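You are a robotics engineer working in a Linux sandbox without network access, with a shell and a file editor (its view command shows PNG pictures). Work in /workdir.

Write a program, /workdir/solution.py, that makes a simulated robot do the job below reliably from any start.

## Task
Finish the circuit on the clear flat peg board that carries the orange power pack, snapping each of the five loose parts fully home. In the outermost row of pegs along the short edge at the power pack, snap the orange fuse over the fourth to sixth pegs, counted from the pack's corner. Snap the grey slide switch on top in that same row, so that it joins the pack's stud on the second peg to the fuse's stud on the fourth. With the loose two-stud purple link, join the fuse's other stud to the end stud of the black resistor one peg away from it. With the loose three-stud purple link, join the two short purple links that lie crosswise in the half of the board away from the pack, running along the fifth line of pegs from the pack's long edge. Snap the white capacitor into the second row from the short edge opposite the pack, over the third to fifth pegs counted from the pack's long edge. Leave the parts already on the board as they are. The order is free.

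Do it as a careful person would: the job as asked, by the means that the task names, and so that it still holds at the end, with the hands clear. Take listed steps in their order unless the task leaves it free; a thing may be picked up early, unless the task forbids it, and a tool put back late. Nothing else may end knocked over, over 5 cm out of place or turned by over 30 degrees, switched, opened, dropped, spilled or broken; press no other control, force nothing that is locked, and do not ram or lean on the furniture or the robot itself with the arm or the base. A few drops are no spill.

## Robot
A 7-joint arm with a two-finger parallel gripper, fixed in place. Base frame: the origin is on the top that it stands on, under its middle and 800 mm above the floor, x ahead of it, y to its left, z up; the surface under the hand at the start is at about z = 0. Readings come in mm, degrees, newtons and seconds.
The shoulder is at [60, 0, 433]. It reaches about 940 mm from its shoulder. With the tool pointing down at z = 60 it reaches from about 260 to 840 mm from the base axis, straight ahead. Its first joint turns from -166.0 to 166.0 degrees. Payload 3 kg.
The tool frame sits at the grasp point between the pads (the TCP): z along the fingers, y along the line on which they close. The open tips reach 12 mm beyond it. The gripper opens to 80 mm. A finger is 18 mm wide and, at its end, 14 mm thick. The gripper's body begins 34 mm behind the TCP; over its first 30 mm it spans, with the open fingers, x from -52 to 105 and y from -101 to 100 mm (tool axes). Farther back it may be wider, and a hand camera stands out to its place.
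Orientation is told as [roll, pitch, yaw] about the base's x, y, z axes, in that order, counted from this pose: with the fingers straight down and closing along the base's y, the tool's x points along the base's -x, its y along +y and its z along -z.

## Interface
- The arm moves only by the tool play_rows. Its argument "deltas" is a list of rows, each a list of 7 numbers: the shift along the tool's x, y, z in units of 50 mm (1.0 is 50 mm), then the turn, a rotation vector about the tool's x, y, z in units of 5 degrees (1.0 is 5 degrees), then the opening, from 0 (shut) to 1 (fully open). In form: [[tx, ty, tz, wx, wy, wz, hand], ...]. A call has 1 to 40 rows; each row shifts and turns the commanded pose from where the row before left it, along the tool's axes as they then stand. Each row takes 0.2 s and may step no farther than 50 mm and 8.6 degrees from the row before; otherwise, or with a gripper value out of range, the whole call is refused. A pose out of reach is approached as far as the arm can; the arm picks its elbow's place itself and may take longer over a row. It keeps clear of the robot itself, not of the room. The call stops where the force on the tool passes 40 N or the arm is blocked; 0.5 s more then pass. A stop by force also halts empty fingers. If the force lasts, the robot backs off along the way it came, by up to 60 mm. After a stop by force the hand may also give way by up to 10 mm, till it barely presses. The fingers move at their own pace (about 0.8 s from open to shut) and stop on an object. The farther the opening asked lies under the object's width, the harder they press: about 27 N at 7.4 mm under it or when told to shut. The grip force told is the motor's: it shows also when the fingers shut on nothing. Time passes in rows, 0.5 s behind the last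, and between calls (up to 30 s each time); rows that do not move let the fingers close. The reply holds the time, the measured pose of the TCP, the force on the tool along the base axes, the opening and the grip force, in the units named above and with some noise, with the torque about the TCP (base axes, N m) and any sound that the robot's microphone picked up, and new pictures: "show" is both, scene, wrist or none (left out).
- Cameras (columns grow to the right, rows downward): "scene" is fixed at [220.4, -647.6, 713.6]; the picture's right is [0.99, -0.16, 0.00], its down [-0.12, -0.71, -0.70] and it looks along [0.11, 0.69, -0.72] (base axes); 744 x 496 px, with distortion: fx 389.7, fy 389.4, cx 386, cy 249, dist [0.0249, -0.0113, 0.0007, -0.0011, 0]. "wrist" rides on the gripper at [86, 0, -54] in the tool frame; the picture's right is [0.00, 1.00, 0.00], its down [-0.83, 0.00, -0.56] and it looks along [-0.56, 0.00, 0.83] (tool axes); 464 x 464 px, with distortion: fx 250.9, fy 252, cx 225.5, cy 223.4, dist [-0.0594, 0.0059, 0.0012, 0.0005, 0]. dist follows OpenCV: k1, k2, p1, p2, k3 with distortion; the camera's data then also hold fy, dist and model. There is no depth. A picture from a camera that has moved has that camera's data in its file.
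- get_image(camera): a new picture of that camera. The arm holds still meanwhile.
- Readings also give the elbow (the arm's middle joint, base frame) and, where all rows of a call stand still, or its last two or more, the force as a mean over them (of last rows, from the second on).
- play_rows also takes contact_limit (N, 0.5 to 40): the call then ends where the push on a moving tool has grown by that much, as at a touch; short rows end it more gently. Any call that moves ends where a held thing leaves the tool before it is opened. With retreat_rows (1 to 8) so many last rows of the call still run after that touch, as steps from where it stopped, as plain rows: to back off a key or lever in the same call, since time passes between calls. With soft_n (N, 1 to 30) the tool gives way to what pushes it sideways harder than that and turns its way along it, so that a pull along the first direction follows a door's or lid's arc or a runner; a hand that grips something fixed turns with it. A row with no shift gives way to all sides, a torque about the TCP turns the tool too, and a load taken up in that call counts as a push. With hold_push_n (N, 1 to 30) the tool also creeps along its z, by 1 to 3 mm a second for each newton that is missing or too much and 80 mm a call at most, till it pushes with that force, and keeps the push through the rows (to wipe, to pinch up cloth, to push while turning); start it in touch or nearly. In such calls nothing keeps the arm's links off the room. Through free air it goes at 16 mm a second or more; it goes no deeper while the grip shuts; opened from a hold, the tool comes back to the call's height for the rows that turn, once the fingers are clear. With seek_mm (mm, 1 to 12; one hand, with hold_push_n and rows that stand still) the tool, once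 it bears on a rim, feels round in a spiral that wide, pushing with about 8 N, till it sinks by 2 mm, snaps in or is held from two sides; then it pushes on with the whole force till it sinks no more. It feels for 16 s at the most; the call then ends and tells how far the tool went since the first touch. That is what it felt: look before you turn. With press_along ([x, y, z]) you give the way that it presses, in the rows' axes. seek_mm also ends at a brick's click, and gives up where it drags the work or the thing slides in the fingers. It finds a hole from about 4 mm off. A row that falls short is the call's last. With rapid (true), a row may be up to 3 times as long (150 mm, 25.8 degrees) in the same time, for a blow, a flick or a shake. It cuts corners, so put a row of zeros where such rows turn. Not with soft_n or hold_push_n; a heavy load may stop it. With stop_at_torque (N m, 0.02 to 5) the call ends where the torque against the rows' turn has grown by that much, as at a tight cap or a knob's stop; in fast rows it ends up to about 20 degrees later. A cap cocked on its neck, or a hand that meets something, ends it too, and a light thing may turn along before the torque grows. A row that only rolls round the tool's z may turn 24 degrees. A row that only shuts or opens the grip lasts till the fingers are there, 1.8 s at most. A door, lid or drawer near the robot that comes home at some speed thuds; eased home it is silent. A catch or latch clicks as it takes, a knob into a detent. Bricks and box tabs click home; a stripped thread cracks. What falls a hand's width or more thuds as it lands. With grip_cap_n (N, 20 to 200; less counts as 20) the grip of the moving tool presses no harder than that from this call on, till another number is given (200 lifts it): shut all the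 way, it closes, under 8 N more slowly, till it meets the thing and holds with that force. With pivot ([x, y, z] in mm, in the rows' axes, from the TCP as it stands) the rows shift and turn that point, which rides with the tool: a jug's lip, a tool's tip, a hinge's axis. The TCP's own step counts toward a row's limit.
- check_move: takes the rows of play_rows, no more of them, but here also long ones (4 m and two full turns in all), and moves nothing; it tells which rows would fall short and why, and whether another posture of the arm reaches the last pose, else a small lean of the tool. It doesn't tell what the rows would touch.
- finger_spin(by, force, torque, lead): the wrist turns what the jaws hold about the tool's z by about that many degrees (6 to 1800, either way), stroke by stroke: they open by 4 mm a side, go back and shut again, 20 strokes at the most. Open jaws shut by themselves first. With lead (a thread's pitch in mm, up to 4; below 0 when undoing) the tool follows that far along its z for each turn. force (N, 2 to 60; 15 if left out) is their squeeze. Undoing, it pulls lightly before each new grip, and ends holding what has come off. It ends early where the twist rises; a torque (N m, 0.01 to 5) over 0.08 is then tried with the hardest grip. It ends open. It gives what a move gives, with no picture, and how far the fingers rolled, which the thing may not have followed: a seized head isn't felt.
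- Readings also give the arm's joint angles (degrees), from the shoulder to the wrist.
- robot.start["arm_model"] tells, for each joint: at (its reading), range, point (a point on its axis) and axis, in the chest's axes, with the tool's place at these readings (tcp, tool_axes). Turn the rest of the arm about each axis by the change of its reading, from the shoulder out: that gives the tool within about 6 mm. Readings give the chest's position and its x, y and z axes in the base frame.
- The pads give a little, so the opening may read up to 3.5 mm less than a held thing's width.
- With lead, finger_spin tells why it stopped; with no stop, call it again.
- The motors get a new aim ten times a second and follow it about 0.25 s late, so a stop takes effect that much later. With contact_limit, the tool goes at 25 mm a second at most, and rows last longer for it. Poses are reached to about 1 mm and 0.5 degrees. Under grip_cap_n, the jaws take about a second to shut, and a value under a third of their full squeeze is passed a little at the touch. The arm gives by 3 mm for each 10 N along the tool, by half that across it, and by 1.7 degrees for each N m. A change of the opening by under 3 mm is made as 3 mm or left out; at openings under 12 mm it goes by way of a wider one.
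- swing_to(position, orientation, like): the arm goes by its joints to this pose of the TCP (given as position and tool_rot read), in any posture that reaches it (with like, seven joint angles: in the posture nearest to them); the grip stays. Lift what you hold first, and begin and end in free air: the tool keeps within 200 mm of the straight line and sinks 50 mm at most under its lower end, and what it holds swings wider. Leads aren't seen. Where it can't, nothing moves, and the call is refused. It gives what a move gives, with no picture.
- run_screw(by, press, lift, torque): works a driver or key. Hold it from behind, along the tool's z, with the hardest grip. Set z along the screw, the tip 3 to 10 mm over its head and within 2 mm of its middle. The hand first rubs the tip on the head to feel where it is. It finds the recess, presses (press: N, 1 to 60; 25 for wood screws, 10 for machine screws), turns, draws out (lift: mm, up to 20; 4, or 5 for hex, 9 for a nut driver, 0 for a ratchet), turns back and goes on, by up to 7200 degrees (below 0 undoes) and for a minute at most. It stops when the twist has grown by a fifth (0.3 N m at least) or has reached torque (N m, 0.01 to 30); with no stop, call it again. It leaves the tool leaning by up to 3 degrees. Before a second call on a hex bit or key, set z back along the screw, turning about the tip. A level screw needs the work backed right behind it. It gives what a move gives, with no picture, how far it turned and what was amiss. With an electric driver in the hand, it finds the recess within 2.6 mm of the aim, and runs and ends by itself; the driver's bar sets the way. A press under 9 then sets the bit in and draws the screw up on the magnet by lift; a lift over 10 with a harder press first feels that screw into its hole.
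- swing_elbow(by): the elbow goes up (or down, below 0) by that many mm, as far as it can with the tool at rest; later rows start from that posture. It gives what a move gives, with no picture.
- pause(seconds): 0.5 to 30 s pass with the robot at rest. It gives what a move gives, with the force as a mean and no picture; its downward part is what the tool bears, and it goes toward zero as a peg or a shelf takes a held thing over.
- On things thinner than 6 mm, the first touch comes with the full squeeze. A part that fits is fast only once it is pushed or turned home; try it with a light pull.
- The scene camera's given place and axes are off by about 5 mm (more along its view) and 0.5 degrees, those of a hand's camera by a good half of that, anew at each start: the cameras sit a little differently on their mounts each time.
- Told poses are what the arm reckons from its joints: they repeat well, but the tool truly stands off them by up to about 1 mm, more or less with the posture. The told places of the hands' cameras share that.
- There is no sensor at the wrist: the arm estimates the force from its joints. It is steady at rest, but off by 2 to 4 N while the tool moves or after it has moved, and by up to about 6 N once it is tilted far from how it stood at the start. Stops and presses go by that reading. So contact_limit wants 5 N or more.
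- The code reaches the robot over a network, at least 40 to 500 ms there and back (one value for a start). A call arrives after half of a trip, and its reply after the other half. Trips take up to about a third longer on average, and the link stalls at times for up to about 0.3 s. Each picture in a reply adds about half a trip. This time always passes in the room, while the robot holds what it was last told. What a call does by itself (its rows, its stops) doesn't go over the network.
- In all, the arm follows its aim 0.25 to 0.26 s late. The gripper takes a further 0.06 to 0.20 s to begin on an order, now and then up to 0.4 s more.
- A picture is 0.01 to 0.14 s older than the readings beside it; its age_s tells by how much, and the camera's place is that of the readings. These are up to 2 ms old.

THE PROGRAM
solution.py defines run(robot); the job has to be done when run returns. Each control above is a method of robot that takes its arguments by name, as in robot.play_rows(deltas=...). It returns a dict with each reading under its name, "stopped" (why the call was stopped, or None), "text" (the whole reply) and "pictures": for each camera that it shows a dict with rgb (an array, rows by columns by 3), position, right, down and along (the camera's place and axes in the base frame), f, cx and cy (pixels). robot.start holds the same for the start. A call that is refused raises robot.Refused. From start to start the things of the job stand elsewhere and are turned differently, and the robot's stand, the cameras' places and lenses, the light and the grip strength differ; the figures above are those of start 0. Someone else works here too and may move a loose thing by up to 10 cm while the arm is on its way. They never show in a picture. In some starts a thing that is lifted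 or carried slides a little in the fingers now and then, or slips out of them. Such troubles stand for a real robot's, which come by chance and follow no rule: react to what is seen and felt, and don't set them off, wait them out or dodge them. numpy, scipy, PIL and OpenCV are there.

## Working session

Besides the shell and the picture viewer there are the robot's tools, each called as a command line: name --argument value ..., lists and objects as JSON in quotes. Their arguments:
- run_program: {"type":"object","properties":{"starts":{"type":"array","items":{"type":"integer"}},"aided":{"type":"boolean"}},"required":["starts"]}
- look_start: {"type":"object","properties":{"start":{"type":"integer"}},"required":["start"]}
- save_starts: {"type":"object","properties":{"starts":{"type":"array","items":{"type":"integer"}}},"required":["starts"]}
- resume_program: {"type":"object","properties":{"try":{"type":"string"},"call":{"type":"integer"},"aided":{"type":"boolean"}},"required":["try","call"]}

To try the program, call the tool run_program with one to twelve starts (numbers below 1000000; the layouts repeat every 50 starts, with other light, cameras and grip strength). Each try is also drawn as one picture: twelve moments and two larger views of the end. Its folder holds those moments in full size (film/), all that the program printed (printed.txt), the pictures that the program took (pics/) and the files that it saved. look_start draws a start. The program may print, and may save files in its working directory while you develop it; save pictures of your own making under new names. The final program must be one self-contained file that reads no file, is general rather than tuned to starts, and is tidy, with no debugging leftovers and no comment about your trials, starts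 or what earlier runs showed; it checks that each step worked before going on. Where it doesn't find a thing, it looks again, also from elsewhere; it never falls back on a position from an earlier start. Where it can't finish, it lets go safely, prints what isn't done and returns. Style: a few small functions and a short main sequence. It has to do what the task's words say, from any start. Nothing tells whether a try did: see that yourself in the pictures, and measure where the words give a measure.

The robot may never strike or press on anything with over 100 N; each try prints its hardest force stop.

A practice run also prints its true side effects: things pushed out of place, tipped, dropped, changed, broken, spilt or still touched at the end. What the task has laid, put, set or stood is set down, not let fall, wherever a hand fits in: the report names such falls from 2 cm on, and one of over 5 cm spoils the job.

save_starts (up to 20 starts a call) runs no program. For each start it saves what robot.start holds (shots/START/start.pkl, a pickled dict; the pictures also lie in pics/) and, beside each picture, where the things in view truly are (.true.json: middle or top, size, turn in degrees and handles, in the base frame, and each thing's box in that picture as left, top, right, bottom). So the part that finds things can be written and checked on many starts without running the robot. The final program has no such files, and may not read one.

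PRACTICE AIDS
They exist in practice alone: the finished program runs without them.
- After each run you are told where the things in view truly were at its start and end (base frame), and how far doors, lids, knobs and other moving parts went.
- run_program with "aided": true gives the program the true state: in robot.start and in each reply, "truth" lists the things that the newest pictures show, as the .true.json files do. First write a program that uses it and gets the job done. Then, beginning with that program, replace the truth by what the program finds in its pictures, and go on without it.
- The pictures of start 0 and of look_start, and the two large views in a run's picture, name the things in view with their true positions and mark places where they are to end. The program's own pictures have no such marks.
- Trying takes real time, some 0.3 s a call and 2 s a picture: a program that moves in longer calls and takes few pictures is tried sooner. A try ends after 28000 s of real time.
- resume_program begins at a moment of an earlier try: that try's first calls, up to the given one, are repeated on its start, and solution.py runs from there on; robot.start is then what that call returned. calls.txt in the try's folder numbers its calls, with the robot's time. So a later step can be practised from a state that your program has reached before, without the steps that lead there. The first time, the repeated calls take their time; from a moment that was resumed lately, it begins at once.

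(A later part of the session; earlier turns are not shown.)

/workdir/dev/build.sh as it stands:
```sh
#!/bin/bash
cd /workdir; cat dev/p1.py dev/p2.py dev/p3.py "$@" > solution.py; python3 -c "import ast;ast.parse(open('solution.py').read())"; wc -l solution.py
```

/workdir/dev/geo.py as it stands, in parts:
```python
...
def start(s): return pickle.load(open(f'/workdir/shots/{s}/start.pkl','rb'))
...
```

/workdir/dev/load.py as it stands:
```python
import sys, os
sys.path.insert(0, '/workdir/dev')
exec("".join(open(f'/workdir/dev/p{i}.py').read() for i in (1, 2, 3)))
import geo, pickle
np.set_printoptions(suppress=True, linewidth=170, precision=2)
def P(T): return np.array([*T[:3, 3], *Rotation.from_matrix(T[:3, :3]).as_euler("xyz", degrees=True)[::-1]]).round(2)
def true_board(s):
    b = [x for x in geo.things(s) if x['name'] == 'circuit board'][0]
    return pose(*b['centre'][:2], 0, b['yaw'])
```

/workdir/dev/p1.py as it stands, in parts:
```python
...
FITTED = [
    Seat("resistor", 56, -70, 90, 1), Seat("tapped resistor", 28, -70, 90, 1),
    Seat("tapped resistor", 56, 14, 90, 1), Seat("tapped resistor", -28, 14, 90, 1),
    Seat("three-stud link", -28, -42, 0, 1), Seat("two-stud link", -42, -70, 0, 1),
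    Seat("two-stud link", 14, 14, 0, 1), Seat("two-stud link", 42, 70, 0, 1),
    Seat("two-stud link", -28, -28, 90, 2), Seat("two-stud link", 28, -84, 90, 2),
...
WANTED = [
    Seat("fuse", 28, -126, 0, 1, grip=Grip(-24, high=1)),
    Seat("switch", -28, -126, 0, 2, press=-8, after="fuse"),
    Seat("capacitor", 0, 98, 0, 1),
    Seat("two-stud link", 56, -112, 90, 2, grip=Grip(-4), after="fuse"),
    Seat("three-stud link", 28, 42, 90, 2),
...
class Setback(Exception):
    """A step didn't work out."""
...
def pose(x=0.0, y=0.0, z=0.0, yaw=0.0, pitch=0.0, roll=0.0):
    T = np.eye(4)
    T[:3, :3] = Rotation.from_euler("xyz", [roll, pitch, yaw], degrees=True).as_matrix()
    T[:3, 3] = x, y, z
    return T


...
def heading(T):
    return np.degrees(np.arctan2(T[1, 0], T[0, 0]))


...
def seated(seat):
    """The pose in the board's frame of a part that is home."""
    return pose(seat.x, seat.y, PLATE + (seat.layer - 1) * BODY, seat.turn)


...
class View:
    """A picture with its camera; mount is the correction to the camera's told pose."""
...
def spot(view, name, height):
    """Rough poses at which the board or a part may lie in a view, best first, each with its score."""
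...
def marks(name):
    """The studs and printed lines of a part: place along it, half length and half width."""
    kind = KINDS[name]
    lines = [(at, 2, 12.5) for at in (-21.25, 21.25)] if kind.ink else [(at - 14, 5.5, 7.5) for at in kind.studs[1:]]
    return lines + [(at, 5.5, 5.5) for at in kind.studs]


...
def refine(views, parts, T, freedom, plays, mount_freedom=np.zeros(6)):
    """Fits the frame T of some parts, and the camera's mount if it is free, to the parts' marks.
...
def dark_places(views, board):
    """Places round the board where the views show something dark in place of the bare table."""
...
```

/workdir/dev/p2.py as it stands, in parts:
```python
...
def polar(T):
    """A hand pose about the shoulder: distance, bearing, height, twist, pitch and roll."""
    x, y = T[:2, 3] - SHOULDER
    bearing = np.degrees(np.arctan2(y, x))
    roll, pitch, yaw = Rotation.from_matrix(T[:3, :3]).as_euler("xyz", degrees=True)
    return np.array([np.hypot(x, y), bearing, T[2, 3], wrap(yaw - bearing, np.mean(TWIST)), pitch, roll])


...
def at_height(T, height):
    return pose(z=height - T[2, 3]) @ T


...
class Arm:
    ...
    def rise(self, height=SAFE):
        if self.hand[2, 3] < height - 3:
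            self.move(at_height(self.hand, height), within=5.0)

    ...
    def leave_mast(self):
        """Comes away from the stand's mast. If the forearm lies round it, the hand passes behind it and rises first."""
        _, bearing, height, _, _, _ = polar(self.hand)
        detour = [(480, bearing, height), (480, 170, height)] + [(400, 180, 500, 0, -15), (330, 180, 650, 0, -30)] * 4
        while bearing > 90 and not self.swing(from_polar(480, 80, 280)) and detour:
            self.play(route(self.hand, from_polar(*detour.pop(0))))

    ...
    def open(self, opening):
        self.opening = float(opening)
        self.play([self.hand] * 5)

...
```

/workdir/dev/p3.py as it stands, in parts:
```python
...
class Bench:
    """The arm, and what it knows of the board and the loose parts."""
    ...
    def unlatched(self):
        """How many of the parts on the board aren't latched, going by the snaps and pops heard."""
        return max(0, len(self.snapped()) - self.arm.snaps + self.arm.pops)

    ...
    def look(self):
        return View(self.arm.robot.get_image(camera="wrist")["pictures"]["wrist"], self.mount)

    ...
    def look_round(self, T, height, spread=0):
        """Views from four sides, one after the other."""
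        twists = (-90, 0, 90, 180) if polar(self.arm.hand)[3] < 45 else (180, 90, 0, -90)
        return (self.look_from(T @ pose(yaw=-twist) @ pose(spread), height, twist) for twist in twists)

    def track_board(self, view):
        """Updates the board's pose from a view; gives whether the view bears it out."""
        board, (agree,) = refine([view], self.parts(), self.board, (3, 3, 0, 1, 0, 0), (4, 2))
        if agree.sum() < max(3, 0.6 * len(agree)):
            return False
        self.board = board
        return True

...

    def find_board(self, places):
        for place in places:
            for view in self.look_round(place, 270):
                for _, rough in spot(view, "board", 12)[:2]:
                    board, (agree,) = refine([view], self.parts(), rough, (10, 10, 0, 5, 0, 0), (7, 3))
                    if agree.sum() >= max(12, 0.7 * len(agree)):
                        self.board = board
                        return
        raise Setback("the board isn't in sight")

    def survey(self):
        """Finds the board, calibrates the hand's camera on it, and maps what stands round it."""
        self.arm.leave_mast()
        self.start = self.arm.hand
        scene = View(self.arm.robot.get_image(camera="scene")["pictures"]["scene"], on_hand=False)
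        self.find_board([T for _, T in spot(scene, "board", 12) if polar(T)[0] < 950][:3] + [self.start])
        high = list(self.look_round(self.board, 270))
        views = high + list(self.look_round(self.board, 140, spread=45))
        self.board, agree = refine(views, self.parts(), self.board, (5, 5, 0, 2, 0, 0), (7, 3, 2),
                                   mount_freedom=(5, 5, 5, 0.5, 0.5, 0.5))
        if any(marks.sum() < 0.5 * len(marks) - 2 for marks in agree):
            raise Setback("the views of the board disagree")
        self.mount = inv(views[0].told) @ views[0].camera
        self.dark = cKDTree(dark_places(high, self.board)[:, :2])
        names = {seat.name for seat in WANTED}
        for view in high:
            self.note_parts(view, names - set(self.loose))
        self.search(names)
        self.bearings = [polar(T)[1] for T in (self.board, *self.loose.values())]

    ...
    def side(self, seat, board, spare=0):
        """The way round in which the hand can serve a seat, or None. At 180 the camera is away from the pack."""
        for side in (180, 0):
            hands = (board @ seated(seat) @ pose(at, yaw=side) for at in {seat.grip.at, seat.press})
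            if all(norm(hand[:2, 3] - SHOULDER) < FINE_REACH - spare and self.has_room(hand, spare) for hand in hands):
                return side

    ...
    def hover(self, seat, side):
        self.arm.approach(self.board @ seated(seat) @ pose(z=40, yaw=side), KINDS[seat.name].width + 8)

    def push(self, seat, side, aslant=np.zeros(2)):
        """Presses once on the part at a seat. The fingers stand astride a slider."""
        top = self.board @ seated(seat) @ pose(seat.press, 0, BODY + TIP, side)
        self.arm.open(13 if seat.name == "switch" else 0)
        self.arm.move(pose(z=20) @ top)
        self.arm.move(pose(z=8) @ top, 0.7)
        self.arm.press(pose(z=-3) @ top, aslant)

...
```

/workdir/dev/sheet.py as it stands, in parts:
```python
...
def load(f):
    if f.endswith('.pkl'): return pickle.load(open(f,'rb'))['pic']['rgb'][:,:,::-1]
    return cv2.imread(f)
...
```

```bash
cd /workdir; nproc; cat > tmp/cal.py <<'E'
exec(open('/workdir/dev/load.py').read())
import json, glob, time
from PIL import Image
from multiprocessing import Pool
cv2.setNumThreads(1)
parts=[(s.name,seated(s)) for s in FITTED]
def pics(run):
    out=[]
    for f in sorted(glob.glob(f'runs/{run}/pics/*wrist.json'))[1:20]:
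        p=json.load(open(f)); p['rgb']=np.array(Image.open(f[:-4]+'png').convert('RGB')); out.append(p)
    k=[i for i,p in enumerate(out) if p['position'][2]<250][0]
    return out[k-5:k+4]
def V(p,err):
    v=View(p); v.told=v.told@err; v.camera=v.told.copy(); return v
def board_in(view,zfree):
    for _, rough in spot(view, "board", 12)[:2]:
        board, (agree,) = refine([view], parts, rough, (10, 10, zfree, 5, 0, 0), (7, 3))
        if agree.sum() >= max(12, 0.7 * len(agree)):
            return board
def cal(ps,err,zfree=0):
    high=[V(p,err) for p in ps[1:5]]
    places=[T for T in (board_in(v,zfree) for v in high) if T is not None]
    if not places: return None,None,None,0
    b=pose(*np.mean(places,0)[:2,3],yaw=heading(places[0]))
    views=high+[V(p,err) for p in ps[5:]]
    b,agree=refine(views,parts,b,(5,5,0,2,0,0),(11,7,3,2),mount_freedom=(5,5,5,.5,.5,.5))
    return b,inv(views[0].told)@views[0].camera,agree,len(places)
def job(run):
    ps=pics(run); t=time.time()
    b0,m0,a,n=cal(ps,np.eye(4)); out=[f"{run} {P(b0)[:4]} mount {P(m0)} n{n} {[int(x.sum()) for x in a]} {time.time()-t:.0f}s"]
    rng=np.random.default_rng(abs(hash(run))%1000)
    for k in range(3):
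        e=rng.normal(size=6)*[5.5,5.5,7,.5,.5,.5]
        b,m,a,n=cal(ps,m0@inv(pose(*e)))
        ok=b is not None and not any(x.sum()<0.5*len(x)-2 for x in a)
        out.append(f"    e {e.round(1)} n{n} ok {ok} "+(f"d {P(inv(b0)@b)[:4]}" if b is not None else ""))
    return "\n".join(out)
runs=[f'071_start{i}' for i in range(25,30)]+[f'067_start{i}' for i in range(20,25)]
with Pool(4) as p:
    for r in p.imap(job,runs): print(r,flush=True)
E
time python3 tmp/cal.py
```

```text
2
071_start25 [573.45 618.23   0.   177.22] mount [ 2.42  0.31 -2.33  0.12 -0.06 -0.03] n4 [32, 32, 32, 26, 19, 32, 19, 30] 34s
    e [ 3.2 -5.2  9.2 -0.5  0.9  0.6] n0 ok False 
    e [ 6.  -1.3 -2.3  0.5  0.3 -0.2] n4 ok True d [ 0. -0.  0.  0.]
    e [-9.4 -0.  -6.8  0.8 -0.2 -0.2] n4 ok True d [ 0.02 -0.01  0.    0.02]
071_start26 [531.13  86.44   0.    17.92] mount [ 3.59  1.33  5.57  0.21  0.38 -0.23] n4 [31, 31, 32, 32, 27, 30, 32, 24] 35s
    e [1.9 1.  0.3 1.  0.1 0.1] n4 ok True d [0.   0.   0.   0.01]
    e [-7.7 -7.8 10.   0.1 -0.2  0.2] n0 ok False 
    e [ 3.8 -8.7 -4.7  0.   0.2 -0.5] n4 ok True d [-0.  0.  0. -0.]
071_start27 [527.1   20.81   0.    35.06] mount [1.96 1.03 3.29 0.14 0.12 0.11] n4 [32, 32, 32, 32, 27, 30, 32, 27] 35s
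    e [  0.9  -4.2 -16.1   0.3  -0.5  -0.6] n0 ok False 
    e [ 0.9 -6.5  1.3  0.5  1.2 -0.1] n4 ok True d [-0.  0.  0. -0.]
    e [ 2.5 -6.3  8.1  0.8 -0.5  0.2] n0 ok False 
071_start28 [426.71 655.57   0.    82.77] mount [ 0.87 -0.33  4.1  -0.04  0.05 -0.61] n4 [32, 32, 32, 32, 29, 30, 32, 24] 35s
    e [ 1.  12.3  8.6 -0.4  0.3 -0.3] n4 ok False d [-0.34 -0.69  0.   -1.24]
    e [ 2.8 -2.  -5.6  0.2  1.  -0.7] n4 ok True d [-0.   -0.    0.   -0.01]
    e [-2.5 -0.6  6.6 -0.6 -0.4 -1.1] n4 ok True d [-0. -0.  0. -0.]
071_start29 [ 814.57  188.68    0.   -133.2 ] mount [-2.04 -2.24 -2.25  0.08 -0.01 -0.05] n4 [32, 32, 32, 32, 32, 30, 32, 30] 16s
    e [-0.   5.8  5.2  0.4  0.8 -0.6] n4 ok True d [ 0.  0.  0. -0.]
    e [-3.4 -7.3 -0.8  0.5 -0.   0.2] n4 ok True d [-0.   -0.01  0.    0.01]
    e [-10.5   0.8  -6.3   0.9   0.4   0.5] n4 ok True d [-0.   -0.01  0.    0.01]
067_start20 [790.55  23.72   0.    62.77] mount [-3.16  2.18  0.86  0.29 -0.05 -0.03] n4 [32, 32, 32, 31, 29, 32, 31, 32] 17s
    e [  3.5  -9.1 -16.7  -0.3  -0.4  -0.6] n0 ok False 
    e [ 1.8 -0.5 -3.8 -0.2  0.3  0.7] n4 ok True d [-0. -0.  0. -0.]
    e [  9.   -1.6 -17.4   0.1  -0.2  -0.4] n0 ok False 
067_start21 [468.92 -36.36   0.    15.17] mount [-0.5   0.13 -2.94 -0.17 -0.16 -0.12] n4 [32, 32, 32, 32, 30, 29, 32, 24] 17s
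    e [ 0.8 -5.7 13.6 -0.3  0.2 -0.4] n0 ok False 
    e [-6.6  1.7 -4.3 -0.  -0.1 -1.2] n4 ok True d [-0.  0.  0. -0.]
    e [ 4.3 -6.8  2.  -0.1 -1.1  0.1] n4 ok True d [-0. -0.  0.  0.]
067_start22 [554.28 654.4    0.    61.35] mount [ 0.36 -0.13  4.17 -0.26  0.09 -0.03] n4 [32, 31, 32, 20, 16, 28, 14, 24] 17s
    e [-4.4  3.3 -4.4 -0.6  0.2 -0.2] n4 ok True d [-0.01 -0.04  0.   -0.02]
    e [ -5.2 -11.1  -2.8   0.2  -0.4  -0. ] n4 ok True d [0.01 0.06 0.   0.04]
    e [  3.4   0.6 -11.9  -0.3  -0.    0.7] n1 ok True d [-0.  0.  0.  0.]
067_start23 [ 493.89 -189.01    0.    -92.22] mount [-1.15  1.63  3.27  0.24  0.13 -0.12] n4 [32, 32, 32, 32, 32, 32, 32, 32] 15s
    e [ 5.1  5.5  3.4 -0.6  0.3 -0.9] n4 ok True d [ 0.  0.  0. -0.]
    e [ 7.5  3.7  3.  -1.5  0.2  0.3] n4 ok True d [ 0.   -0.    0.   -0.01]
    e [ 2.4 -0.9 -2.9  0.4  0.2 -0.4] n4 ok True d [-0.  0.  0.  0.]
067_start24 [ 575.79 -196.86    0.    129.07] mount [-1.16  2.27  4.31  0.08  0.26  0.19] n4 [32, 32, 32, 31, 30, 32, 30, 27] 14s
    e [-9.6 -7.4 -9.5 -0.2 -1.2 -0.1] n4 ok False d [0.12 0.28 0.   0.21]
    e [-5.3  4.9  6.7  0.7  0.4 -0. ] n4 ok True d [-0. -0.  0.  0.]
    e [ 4.7  8.3 -4.6  0.3 -0.   0.7] n3 ok True d [-0.  0.  0.  0.]
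real	2m59.371s
user	5m49.001s
sys	0m1.673s
```

View /workdir/runs/071_start25/film.png

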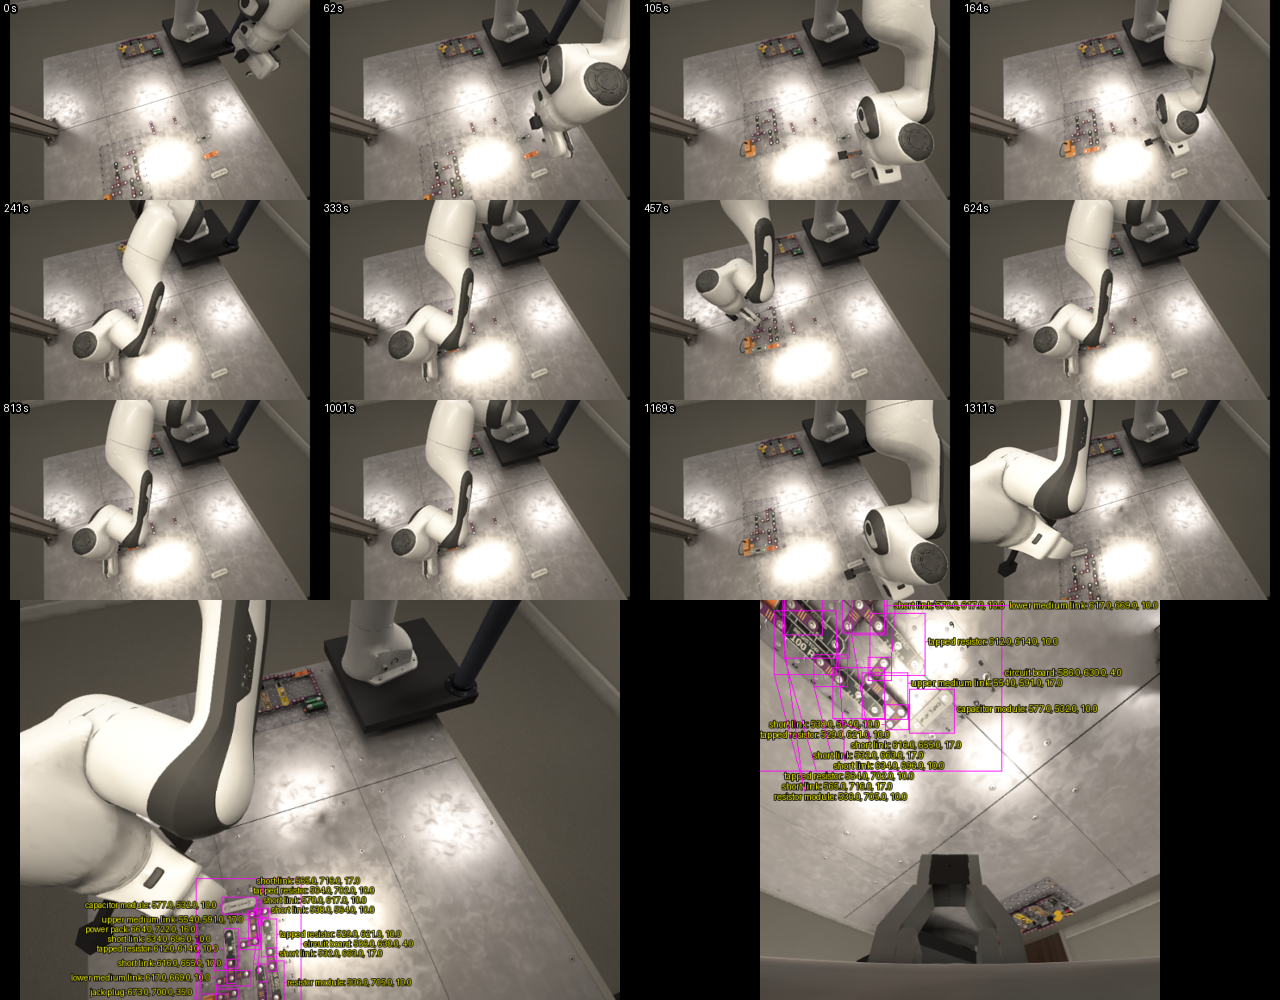

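```bash
cd /workdir; mkdir -p dev/old10; cp dev/p?.py dev/old10/; python3 - <<'E'
s=open('dev/p3.py').read()
old=s[s.index("    def find_board(self, places):"):s.index("        self.dark = cKDTree(")]
new='''    def board_in(self, view):
        """The board's pose as one view shows it, or None. The camera may sit a little nearer than it is told."""
        for _, rough in spot(view, "board", 12)[:2]:
            board, (agree,) = refine([view], self.parts(), rough, (10, 10, 10, 5, 0, 0), (7, 3))
            if agree.sum() >= max(12, 0.7 * len(agree)):
                return at_height(board, 0)

    def find_board(self, places):
        for place in places:
            for view in self.look_round(place, 270):
                if (board := self.board_in(view)) is not None:
                    self.board = board
                    return self.track_board(view)
        raise Setback("the board isn't in sight")

    def calibrate(self, high):
        """Finds how the hand's camera sits on its mount, from high views of the board and from low ones."""
        places = [T[:2, 3] for T in map(self.board_in, high) if T is not None]
        self.board[:2, 3] = np.mean(places or [self.board[:2, 3]], 0)
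        views = high + list(self.look_round(self.board, 140, spread=45))
        self.board, agree = refine(views, self.parts(), self.board, (5, 5, 0, 2, 0, 0), (12, 7, 3, 2),
                                   mount_freedom=(5, 5, 5, 0.5, 0.5, 0.5))
        if sum(marks.sum() < 0.5 * len(marks) - 2 for marks in agree) > 2:
            raise Setback("the views of the board disagree")
        self.mount = inv(views[0].told) @ views[0].camera

    def survey(self):
        """Finds the board, calibrates the hand's camera on it, and maps what stands round it."""
        self.arm.leave_mast()
        self.start = self.arm.hand
        scene = View(self.arm.robot.get_image(camera="scene")["pictures"]["scene"], on_hand=False)
        self.find_board([T for _, T in spot(scene, "board", 12) if polar(T)[0] < 950][:3] + [self.start])
        high = list(self.look_round(self.board, 270))
        self.calibrate(high)
'''
s=s.replace(old,new)
open('dev/p3.py','w').write(s)
E
cat > tmp/cal2.py <<'E'
exec(open('/workdir/tmp/cal.py').read().split("def board_in")[0])
class R: start={}
def job(a):
    run,e=a
    ps=pics(run); b=Bench(R); 
    def go(err):
        b=Bench(R)
        for p in ps[:5]:
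            b.board=b.board_in(V(p,err))
            if b.board is not None: break
        else: return "no board"
        b.track_board(V(ps[0],err))
        b.look_round=lambda *a,**k:[V(p,err) for p in ps[5:]]
        try: b.calibrate([V(p,err) for p in ps[1:5]])
        except Setback as s: return str(s)
        return f"{P(b.board)[:4]} {P(b.mount)}"
    return f"{run} {e} "+go(inv(pose(*e)))
J=[('071_start26',(0,0,0)),('071_start26',(-11,-9,4.5)),('071_start25',(1,-5,12,-.5,.9,.6)),('071_start27',(-1,-5,-19,.2,-.5,-.6)),('071_start28',(0,12.5,4.5,-.4,.3,.3)),('067_start24',(-8.5,-9.7,-13.8,-.3,-1.4,-.3)),('067_start22',(3,0,-15)),('067_start20',(12,-4,-17))]
with Pool(2) as p:
    for r in p.imap(job,J): print(r,flush=True)
E
time python3 tmp/cal2.py; dev/build.sh dev/dbg.py
```

```text
071_start26 (0, 0, 0) [531.13  86.44   0.    17.92] [ 3.59  1.33  5.57  0.21  0.38 -0.23]
071_start26 (-11, -9, 4.5) [531.13  86.44   0.    17.91] [-7.41 -7.67 10.07  0.21  0.37 -0.23]
071_start25 (1, -5, 12, -0.5, 0.9, 0.6) [573.48 618.21   0.   177.2 ] [ 3.42 -4.68  9.63 -0.36  0.82  0.57]
071_start27 (-1, -5, -19, 0.2, -0.5, -0.6) [527.1   20.81   0.    35.06] [  0.92  -3.92 -15.7    0.34  -0.38  -0.49]
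071_start28 (0, 12.5, 4.5, -0.4, 0.3, 0.3) the views of the board disagree
067_start24 (-8.5, -9.7, -13.8, -0.3, -1.4, -0.3) the views of the board disagree
067_start22 (3, 0, -15) [554.28 654.4    0.    61.35] [  3.35  -0.13 -10.81  -0.26   0.09  -0.03]
067_start20 (12, -4, -17) [790.55  23.72   0.    62.77] [  8.83  -1.81 -16.13   0.29  -0.05  -0.03]
1336 solution.py
real	0m51.077s
user	1m39.281s
sys	0m0.443s
```

run_program --starts '[25,26]' --aided true

```text
start 25: the program ran to its end; ended at 557 s after 357 calls; force stops 0; side effects: none; picture: runs/072_start25/film.png
truly, at the start (base frame, mm): circuit board middle [575.0, 618.0, 4.0], turned 177.0 degrees; main switch middle [177.0, 600.0, 12.0], slid to 0.0 (shut 0.0, open 6.0); slide switch module middle [180.0, 600.0, 5.0], turned 0.0 degrees; short link middle [280.0, 470.0, 5.0], turned 0.0 degrees; fuse module middle [180.0, 680.0, 5.0], turned 0.0 degrees
truly, at the end (base frame, mm): circuit board middle [580.0, 620.0, 4.0], turned 177.0 degrees; capacitor module middle [575.0, 522.0, 10.0], turned 176.0 degrees; upper medium link middle [550.0, 580.0, 17.0], turned -3.0 degrees; short link middle [534.0, 552.0, 10.0], turned 177.0 degrees; tapped resistor middle [607.0, 605.0, 10.0], turned 177.0 degrees; short link middle [565.0, 607.0, 10.0], turned 177.0 degrees; tapped resistor middle [523.0, 609.0, 10.0], turned 177.0 degrees; short link middle [609.0, 647.0, 17.0], turned 177.0 degrees; short link middle [526.0, 651.0, 17.0], turned 177.0 degrees; lower medium link middle [610.0, 661.0, 10.0], turned 177.0 degrees; jack plug middle [664.0, 693.0, 35.0], turned 177.0 degrees; short link middle [626.0, 688.0, 10.0], turned 177.0 degrees; tapped resistor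 middle [556.0, 692.0, 10.0], turned 177.0 degrees; short link middle [556.0, 706.0, 17.0], turned 177.0 degrees; resistor module middle [528.0, 693.0, 10.0], turned 177.0 degrees; lead middle [681.0, 724.0, 43.0]
truly, parts that move: main switch slides from 0 (shut) to 6 (open) mm: 0 at the start, 0 to 0 on the way, 0 at the end
# 52 Setback: stopped in row 19: the held thing left the tool; the commanded pose is now the measured one
Fitted: the fuse.
Fitted: the switch.
Fitted: the capacitor.
Fitted: the two-stud link.
Fitted: the three-stud link.

start 26: the program ran to its end; ended at 413 s after 266 calls; force stops 0; side effects: none; picture: runs/072_start26/film.png
truly, at the start (base frame, mm): circuit board middle [531.0, 86.0, 4.0], turned 18.0 degrees; main switch middle [400.0, 323.0, 12.0], slid to 0.0 (shut 0.0, open 6.0); slide switch module middle [400.0, 320.0, 5.0], turned -90.0 degrees; fuse module middle [480.0, 320.0, 5.0], turned -90.0 degrees; short link middle [550.0, 165.0, 10.0], turned 18.0 degrees; tapped resistor middle [500.0, 91.0, 10.0], turned 18.0 degrees; short link middle [540.0, 103.0, 10.0], turned 18.0 degrees; short link middle [270.0, 220.0, 5.0], turned -90.0 degrees; capacitor module middle [560.0, 320.0, 6.0], turned -90.0 degrees; tapped resistor middle [580.0, 116.0, 10.0], turned 18.0 degrees; short link middle [513.0, 51.0, 17.0], turned 18.0 degrees; lower medium link middle [517.0, 37.0, 10.0], turned 18.0 degrees; upper medium link middle [270.0, 100.0, 5.0], turned -90.0 degrees; short link middle [593.0, 76.0, 17.0], turned 18.0 degrees; jack plug middle [478.0, -12.0, 35.0], turned 18.0 degrees; short link middle [512.0, 6.0, 10.0], turned 18.0 degrees
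truly, at the end (base frame, mm): circuit board middle [532.0, 86.0, 4.0], turned 18.0 degrees; upper medium link middle [545.0, 135.0, 17.0], turned -162.0 degrees; short link middle [541.0, 104.0, 10.0], turned 18.0 degrees; short link middle [550.0, 166.0, 10.0], turned 18.0 degrees; tapped resistor middle [580.0, 117.0, 10.0], turned 18.0 degrees; short link middle [593.0, 77.0, 17.0], turned 18.0 degrees; tapped resistor middle [501.0, 91.0, 10.0], turned 18.0 degrees; capacitor module middle [501.0, 179.0, 10.0], turned 18.0 degrees; short link middle [514.0, 51.0, 17.0], turned 18.0 degrees; lower medium link middle [518.0, 37.0, 10.0], turned 18.0 degrees; tapped resistor middle [580.0, 28.0, 10.0], turned 18.0 degrees; resistor module middle [606.0, 37.0, 10.0], turned 18.0 degrees; short link middle [584.0, 15.0, 17.0], turned 18.0 degrees; short link middle [513.0, 6.0, 10.0], turned 18.0 degrees; jack plug middle [479.0, -12.0, 35.0], turned 18.0 degrees; short link middle [620.0, -3.0, 17.0], turned -162.0 degrees
truly, parts that move: main switch slides from 0 (shut) to 6 (open) mm: 0 at the start, 0 to 0 on the way, 0 at the end
Fitted: the fuse.
Fitted: the switch.
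Fitted: the capacitor.
Fitted: the two-stud link.
Fitted: the three-stud link.
```

```bash
cd /workdir; python3 - <<'E'
import json,glob,os
L=[l.split() for l in open('runs/071_start25/calls.txt')]
pics={int(os.path.basename(f)[:3]):json.load(open(f)) for f in glob.glob('runs/071_start25/pics/*wrist.json')}
out=[];prev=0
line=''
for l in L[:420]:
    n=int(l[0]);t=float(l[1]);k=l[3]
    if k=='get_image':
        p=pics.get(n,{}).get('position')
        print(line); line=''
        print(f'#{n} t{t} PIC {p}',end='  ')
    else: line+=f"{k[0]}{t-prev:.1f} "
    prev=t
E
cat dev/x8.py; cat dev/x9.py; cat tmp/pr2.py
```

```text
p0.8 s3.2 
#3 t4.1 PIC None  s15.6 
#5 t19.9 PIC None  s1.8 
#7 t21.9 PIC None  s2.9 
#9 t24.9 PIC None  s3.0 
#11 t28.1 PIC [471.8, 495.1, 324.1]  s2.8 
#13 t31.1 PIC [593.2, 506.5, 324.1]  s1.4 
#15 t32.7 PIC None  s2.9 
#17 t35.7 PIC None  s3.0 
#19 t38.8 PIC None  s2.9 
#21 t41.9 PIC None  s19.7 
#23 t61.7 PIC [448.3, 513.6, 194.5]  p2.9 s7.9 p1.4 p1.1 
#28 t75.1 PIC [93.3, 617.2, 294.4]  p2.7 p1.3 p4.4 p1.7 p8.7 p2.0 p1.5 p1.0 p1.5 s1.2 
#39 t101.2 PIC None  s3.8 
#41 t105.2 PIC None  s1.5 p1.7 p1.1 
#45 t109.6 PIC None  p1.2 
#47 t111.0 PIC None  p1.2 p2.2 p2.1 p1.0 p6.4 
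#53 t124.0 PIC None  p1.5 
#55 t125.7 PIC None  p1.5 p2.4 p1.8 p1.1 
#60 t132.6 PIC None  
#61 t133.1 PIC None  p2.4 p1.1 p1.0 p2.0 p1.0 p1.1 p1.0 p1.1 p1.0 p1.0 p1.5 p0.9 p1.2 p0.8 p1.3 s3.8 
#78 t155.4 PIC None  s1.6 p1.2 p1.3 
#82 t159.6 PIC None  p1.3 
#84 t161.0 PIC None  p1.2 p2.0 p1.9 p1.0 p1.3 p2.4 p0.9 p1.0 p1.3 s3.6 
#95 t177.7 PIC None  s2.9 
#97 t180.8 PIC None  s3.0 
#99 t183.9 PIC None  s2.9 
#101 t186.9 PIC [654.0, 560.6, 324.7]  s17.0 p1.2 p1.3 
#105 t206.5 PIC None  p1.2 
#107 t207.8 PIC None  p1.2 p2.1 p1.8 p1.1 p1.2 p4.7 p1.2 
#115 t221.3 PIC [345.8, 684.5, 293.9]  p1.5 
#117 t223.0 PIC [392.2, 571.8, 294.2]  p1.5 p2.1 p1.8 p1.1 
#122 t229.6 PIC [233.0, 638.2, 293.9]  
#123 t230.1 PIC None  p2.2 p1.1 p1.0 p1.1 p2.6 p1.0 p1.1 p1.0 p1.1 p1.0 p1.1 p1.0 p1.1 p1.0 p1.1 p1.0 p1.1 p1.8 p1.9 
#143 t254.5 PIC None  p2.7 p1.0 p1.1 p1.0 p3.0 p1.0 p1.1 p1.0 p1.3 p0.8 p1.3 p1.2 s1.4 p1.3 p1.2 
#159 t275.1 PIC None  p2.3 p1.1 p1.1 p2.9 p1.1 p1.0 p1.0 p1.1 p1.1 p1.0 p1.1 p1.0 p1.1 p1.0 p1.1 p1.0 p2.0 p1.3 p1.2 s0.9 p1.2 p1.3 
#182 t303.1 PIC None  p2.2 p1.0 p1.1 p2.8 p1.1 p1.0 p1.1 p1.0 p1.1 p1.0 p1.1 p1.0 p1.1 p1.0 p1.1 p1.8 p1.3 p1.2 s0.9 p1.2 p1.3 
#204 t329.6 PIC None  p2.2 p1.1 p1.0 p3.1 p1.0 p1.1 p1.0 p1.1 p1.0 p1.1 p1.0 p1.1 p1.0 p1.1 p1.0 p2.0 p1.3 p1.2 s1.1 p1.2 p1.3 
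#226 t356.7 PIC None  p2.4 p1.0 p1.0 p1.1 p2.7 p1.0 p1.1 p1.0 p1.1 p1.0 p1.1 p1.0 p1.1 p1.0 p1.1 p1.0 p1.1 p2.0 p1.2 p1.3 s3.0 p1.2 p1.3 
#250 t387.6 PIC None  p2.4 p1.0 p1.1 p1.0 p1.1 p2.7 p1.1 p1.1 p1.0 p1.1 p1.0 p1.1 p1.0 p1.1 p1.0 p1.1 p1.6 p1.3 p1.2 s1.1 p1.3 p1.3 
#273 t415.5 PIC None  p2.2 p1.1 p1.0 p3.1 p1.0 p1.1 p1.0 p1.1 p1.0 p1.1 p1.0 p1.1 p1.0 p1.1 p1.0 p1.9 p2.2 p1.2 s1.7 p1.8 p1.0 
#295 t444.4 PIC None  p2.6 p1.3 p4.0 p1.6 p1.9 p1.4 p1.1 p1.3 s2.8 
#305 t462.5 PIC None  s2.7 p1.2 p1.3 
#309 t467.8 PIC None  p2.2 p1.1 p1.0 p1.1 p1.0 p3.3 p1.0 p1.1 p1.0 p1.1 p1.0 p1.1 p1.4 p1.3 p1.2 s0.9 p1.3 p1.2 
#328 t491.2 PIC None  p2.3 p1.0 p1.1 p3.0 p1.1 p1.0 p1.1 p1.0 p1.1 p1.0 p1.1 p1.0 p1.1 p1.0 p1.1 p1.0 p1.9 p1.2 p1.4 s0.9 p1.3 p1.2 
#351 t519.2 PIC None  p2.3 p1.0 p1.1 p1.0 p1.1 p3.2 p1.0 p1.1 p1.0 p1.1 p1.0 p1.1 p1.0 p1.1 p1.0 p1.1 p1.0 p1.1 p2.0 p1.2 p1.3 s0.9 p1.2 p1.3 
#376 t549.5 PIC None  p2.4 p1.1 p1.0 p3.1 p1.0 p1.1 p1.0 p1.1 p1.0 p1.1 p1.0 p1.1 p1.0 p1.1 p1.6 p1.3 p1.2 s0.9 p1.3 p1.2 
#397 t575.2 PIC None  
# ---- development: takes over in the middle of an earlier try (aided)
TN={'two-stud link':'short link','three-stud link':'upper medium link','fuse':'fuse module','switch':'slide switch module','capacitor':'capacitor module'}
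_truths = []
_look = Bench.look
def look(self):
    o = self.arm.robot.get_image(camera="wrist"); _truths.extend(x for x in o["truth"] if "centre" in x)
    return View(o["pictures"]["wrist"], self.mount)
Bench.look = look
_survey = Bench.survey
ONLY = ("capacitor",)
def survey(self):
    search, self.search = self.search, lambda *a: None
    self.arm.open(80); _survey(self); self.search = search
    near = lambda x, s: norm(np.array(x["centre"]) - (self.board @ seated(s) @ pose(z=5))[:3, 3]) < 4
    for s in WANTED:
        if any(x["name"] == TN[s.name] and near(x, s) for x in _truths):
            self.fitted.append(s); self.tried[s] = 0; self.arm.snaps += 1; self.loose.pop(s.name, None)
    for s in self.open_seats():
        xs = [x for x in _truths if x["name"] == TN[s.name] and x["centre"][2] < 40 and not any(near(x, f) for f in self.fitted)]
        if xs:
            self.touched[s.name] = self.loose[s.name] = pose(*xs[0]["centre"][:2], 30, xs[0]["yaw"] + 90) @ pose(4, 3)
            if xs[0]["tilt"] == 0 and xs[0]["centre"][2] < 7: self.loose[s.name] = at_height(self.loose[s.name], 0)
        if s.name not in ONLY: self.tried[s] = 0
    self.bearings += [polar(T)[1] for T in self.loose.values()]
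    print("fitted", [s.name for s in self.fitted[len(FITTED):]])
Bench.survey = survey

# ---- development: state of 064_start162 at the two-stud link
def _run(robot):
    b = Bench(robot)
    b.board = pose(515.73, 42.18, 0, 91.35); b.mount = pose(2.1, -0.26, 0.98, 0.09, 0.09, -0.41)
    b.dark = cKDTree([[5000, 5000]]); b.start = b.arm.hand; b.bearings = [-30, 40]
    b.fitted += [WANTED[2], WANTED[4], WANTED[0], WANTED[1]]; b.arm.snaps = 4
    b.held = inv(pose(629.3, 100.3, 32.7, 1.2, -0.3, 0.1)) @ pose(626.51, 100.63, 19.27, -178.7, 0.18, -0.1)
    b.arm.opening = robot.start["gripper_width"]
    seat = WANTED[3]; b.tried[seat] = 4
    side = b.side(seat, b.board)
    if robot.start["gripper_width"] > 5:
        b.square(seat); b.snap(seat, side)
    else:
        b.arm.pops = 2
    b.fitted.append(seat)
    b.persist(b.secure)
    print("unlatched", b.unlatched(), "spare", b.spare_presses)
    b.arm.rise(150); b.look()
import glob,re,sys
import numpy as np
exec(open('/workdir/dev/load.py').read())
rows=[]
for f in sorted(sum((glob.glob(f'runs/{p}*/log.txt') for p in sys.argv[1:]),[])):
    name='?'; seq=[]; out=[]; tag=''; fresh=False
    for l in open(f):
        m=re.match(r'   refine (.*?) \[(.*?)\] d \[(.*?)\]',l)
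        if m and m[1]!='board': name=m[1]; d=np.array(m[3].split(),float); dd=d
        if 'place/touch' in l: fresh=True
        if 'miss/look' in l: tag=''
        if 'secure/look' in l: tag='S'
        if re.search(r'press(/touch)? t',l):
            F=eval(re.search(r'F (\[.*?\])',l)[1])[2]; h=re.search(r'heard: ([a-z, ]*)',l); h=re.sub(r' ?stops.*| ?mean.*','',h[1]).strip() if h else ''
            seq.append((F,h))
        elif seq:
            ev=''.join(f"[{h}@{'back' if i==len(seq)-1 else round(F)}]" for i,(F,h) in enumerate(seq) if h)
            out.append(f"{tag or name[:3]}{ev or '-'}")
            if fresh: rows.append((name,abs(dd[1])+abs(np.radians(dd[3]))*KINDS[name].studs[-1],abs(np.radians(dd[3]))*KINDS[name].studs[-1],dd[0],f.split('/')[1],ev)); fresh=False
            seq=[]
    if f.split('/')[1][:3]>='064': print(f.split('/')[1][4:],*out[:22])
for n in [w.name for w in WANTED]:
    rs=sorted([r for r in rows if r[0]==n],key=lambda r:-r[1]); a=np.array([r[1] for r in rs]); print(n,len(a),np.percentile(a,[50,75,90]).round(2),*[f"{r[1]:.1f}/{r[2]:.1f}/x{r[3]:.1f}{r[5] or '-'}" for r in rs[:7]])
```

```bash
cd /workdir; cat > dev/x10.py <<'E'

# ---- development: state of 071_start25 after the switch's second press
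def _run(robot):
    print([l for l in robot.start["text"].split("\n") if l.startswith(("heard", "force", "position"))])
    b = Bench(robot)
    b.arm.opening = 13.0
    b.arm.rise(150); b.arm.open(80)
    b.fitted += [WANTED[0], WANTED[1]]; b.arm.snaps = 2; b.arm.pops = 1
    b.find_board([b.arm.hand])
    high = list(b.look_round(b.board, 270)); b.calibrate(high)
    b.dark = cKDTree(dark_places(high, b.board)[:, :2]); b.start = b.arm.hand; b.bearings = [30, 90]
    seat = WANTED[1]; side = b.side(seat, b.board)
    print("board", P(b.board), "mount", P(b.mount), "side", side)
    for k in range(4):
        b.hover(seat, side)
        miss = b.miss(seat)
        print("miss", (miss @ (b.board @ seated(seat))[:2, :2]).round(2).tolist())
        b.push(seat, side, -0.35 * miss.mean(0) / max(norm(miss.mean(0)), 0.8))
        print("snaps", b.arm.snaps, "pops", b.arm.pops)
        if not b.unlatched(): break
    b.arm.rise(150); b.look()
E
cat dev/build.sh; dev/build.sh dev/dbg.py dev/x10.py
```

```text
#!/bin/bash
cd /workdir; cat dev/p1.py dev/p2.py dev/p3.py "$@" > solution.py; python3 -c "import ast;ast.parse(open('solution.py').read())"; wc -l solution.py
1357 solution.py
```

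resume_program --try "runs/071_start25" --call 152 --aided true

```text
start 25: the program ran to its end; ended at 430 s after 112 calls; force stops 0; side effects: work board was pushed out of place; picture: runs/073_start25/film.png
truly, at the start (base frame, mm): circuit board middle [575.0, 618.0, 4.0], turned 177.0 degrees; main switch middle [177.0, 600.0, 12.0], slid to 0.0 (shut 0.0, open 6.0); slide switch module middle [180.0, 600.0, 5.0], turned 0.0 degrees; short link middle [280.0, 470.0, 5.0], turned 0.0 degrees; fuse module middle [180.0, 680.0, 5.0], turned 0.0 degrees
truly, at the end (base frame, mm): circuit board middle [539.0, 414.0, 4.0], turned 173.0 degrees; lead middle [647.0, 511.0, 43.0]; main switch middle [584.0, 535.0, 24.0], slid to 0.0 (shut 0.0, open 6.0); jack plug middle [629.0, 481.0, 35.0], turned 173.0 degrees; slide switch module middle [581.0, 535.0, 17.0], turned 172.0 degrees; power pack middle [620.0, 503.0, 16.0], turned 173.0 degrees; short link middle [589.0, 478.0, 10.0], turned 173.0 degrees; short link middle [522.0, 501.0, 17.0], turned 173.0 degrees; fuse module middle [527.0, 542.0, 10.0], turned 174.0 degrees; lower medium link middle [572.0, 452.0, 10.0], turned 173.0 degrees; tapped resistor middle [520.0, 487.0, 10.0], turned 173.0 degrees; short link middle [571.0, 438.0, 17.0], turned 173.0 degrees; resistor module middle [492.0, 490.0, 10.0], turned 173.0 degrees; short link middle [487.0, 448.0, 17.0], turned 173.0 degrees; tapped resistor middle [566.0, 397.0, 10.0], turned 173.0 degrees; short link middle [524.0, 402.0, 10.0], turned 173.0 degrees
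truly, parts that move: main switch slides from 0 (shut) to 6 (open) mm: 0 at the start, 0 to 0 on the way, 0 at the end
['position: [581.8, 531.6, 45.4]', 'force: [0.6, -2.1, 0.4]', 'heard: pop']
board [532.24 412.19   0.   173.2    0.     0.  ] mount [ 2.14  0.19 -2.62  0.01  0.02 -0.07] side 180
miss [[1.45, 0.48], [1.45, 0.38], [1.45, 0.28], [1.45, 0.17], [1.45, 0.07]]
snaps 2 pops 1
miss [[1.72, 0.91], [1.72, 0.63], [1.72, 0.36], [1.72, 0.08], [1.72, -0.2]]
snaps 2 pops 1
miss [[1.66, 0.93], [1.66, 0.6], [1.65, 0.27], [1.65, -0.06], [1.65, -0.38]]
snaps 2 pops 1
miss [[1.76, 1.19], [1.76, 0.78], [1.75, 0.37], [1.75, -0.03], [1.74, -0.44]]
snaps 2 pops 1
```

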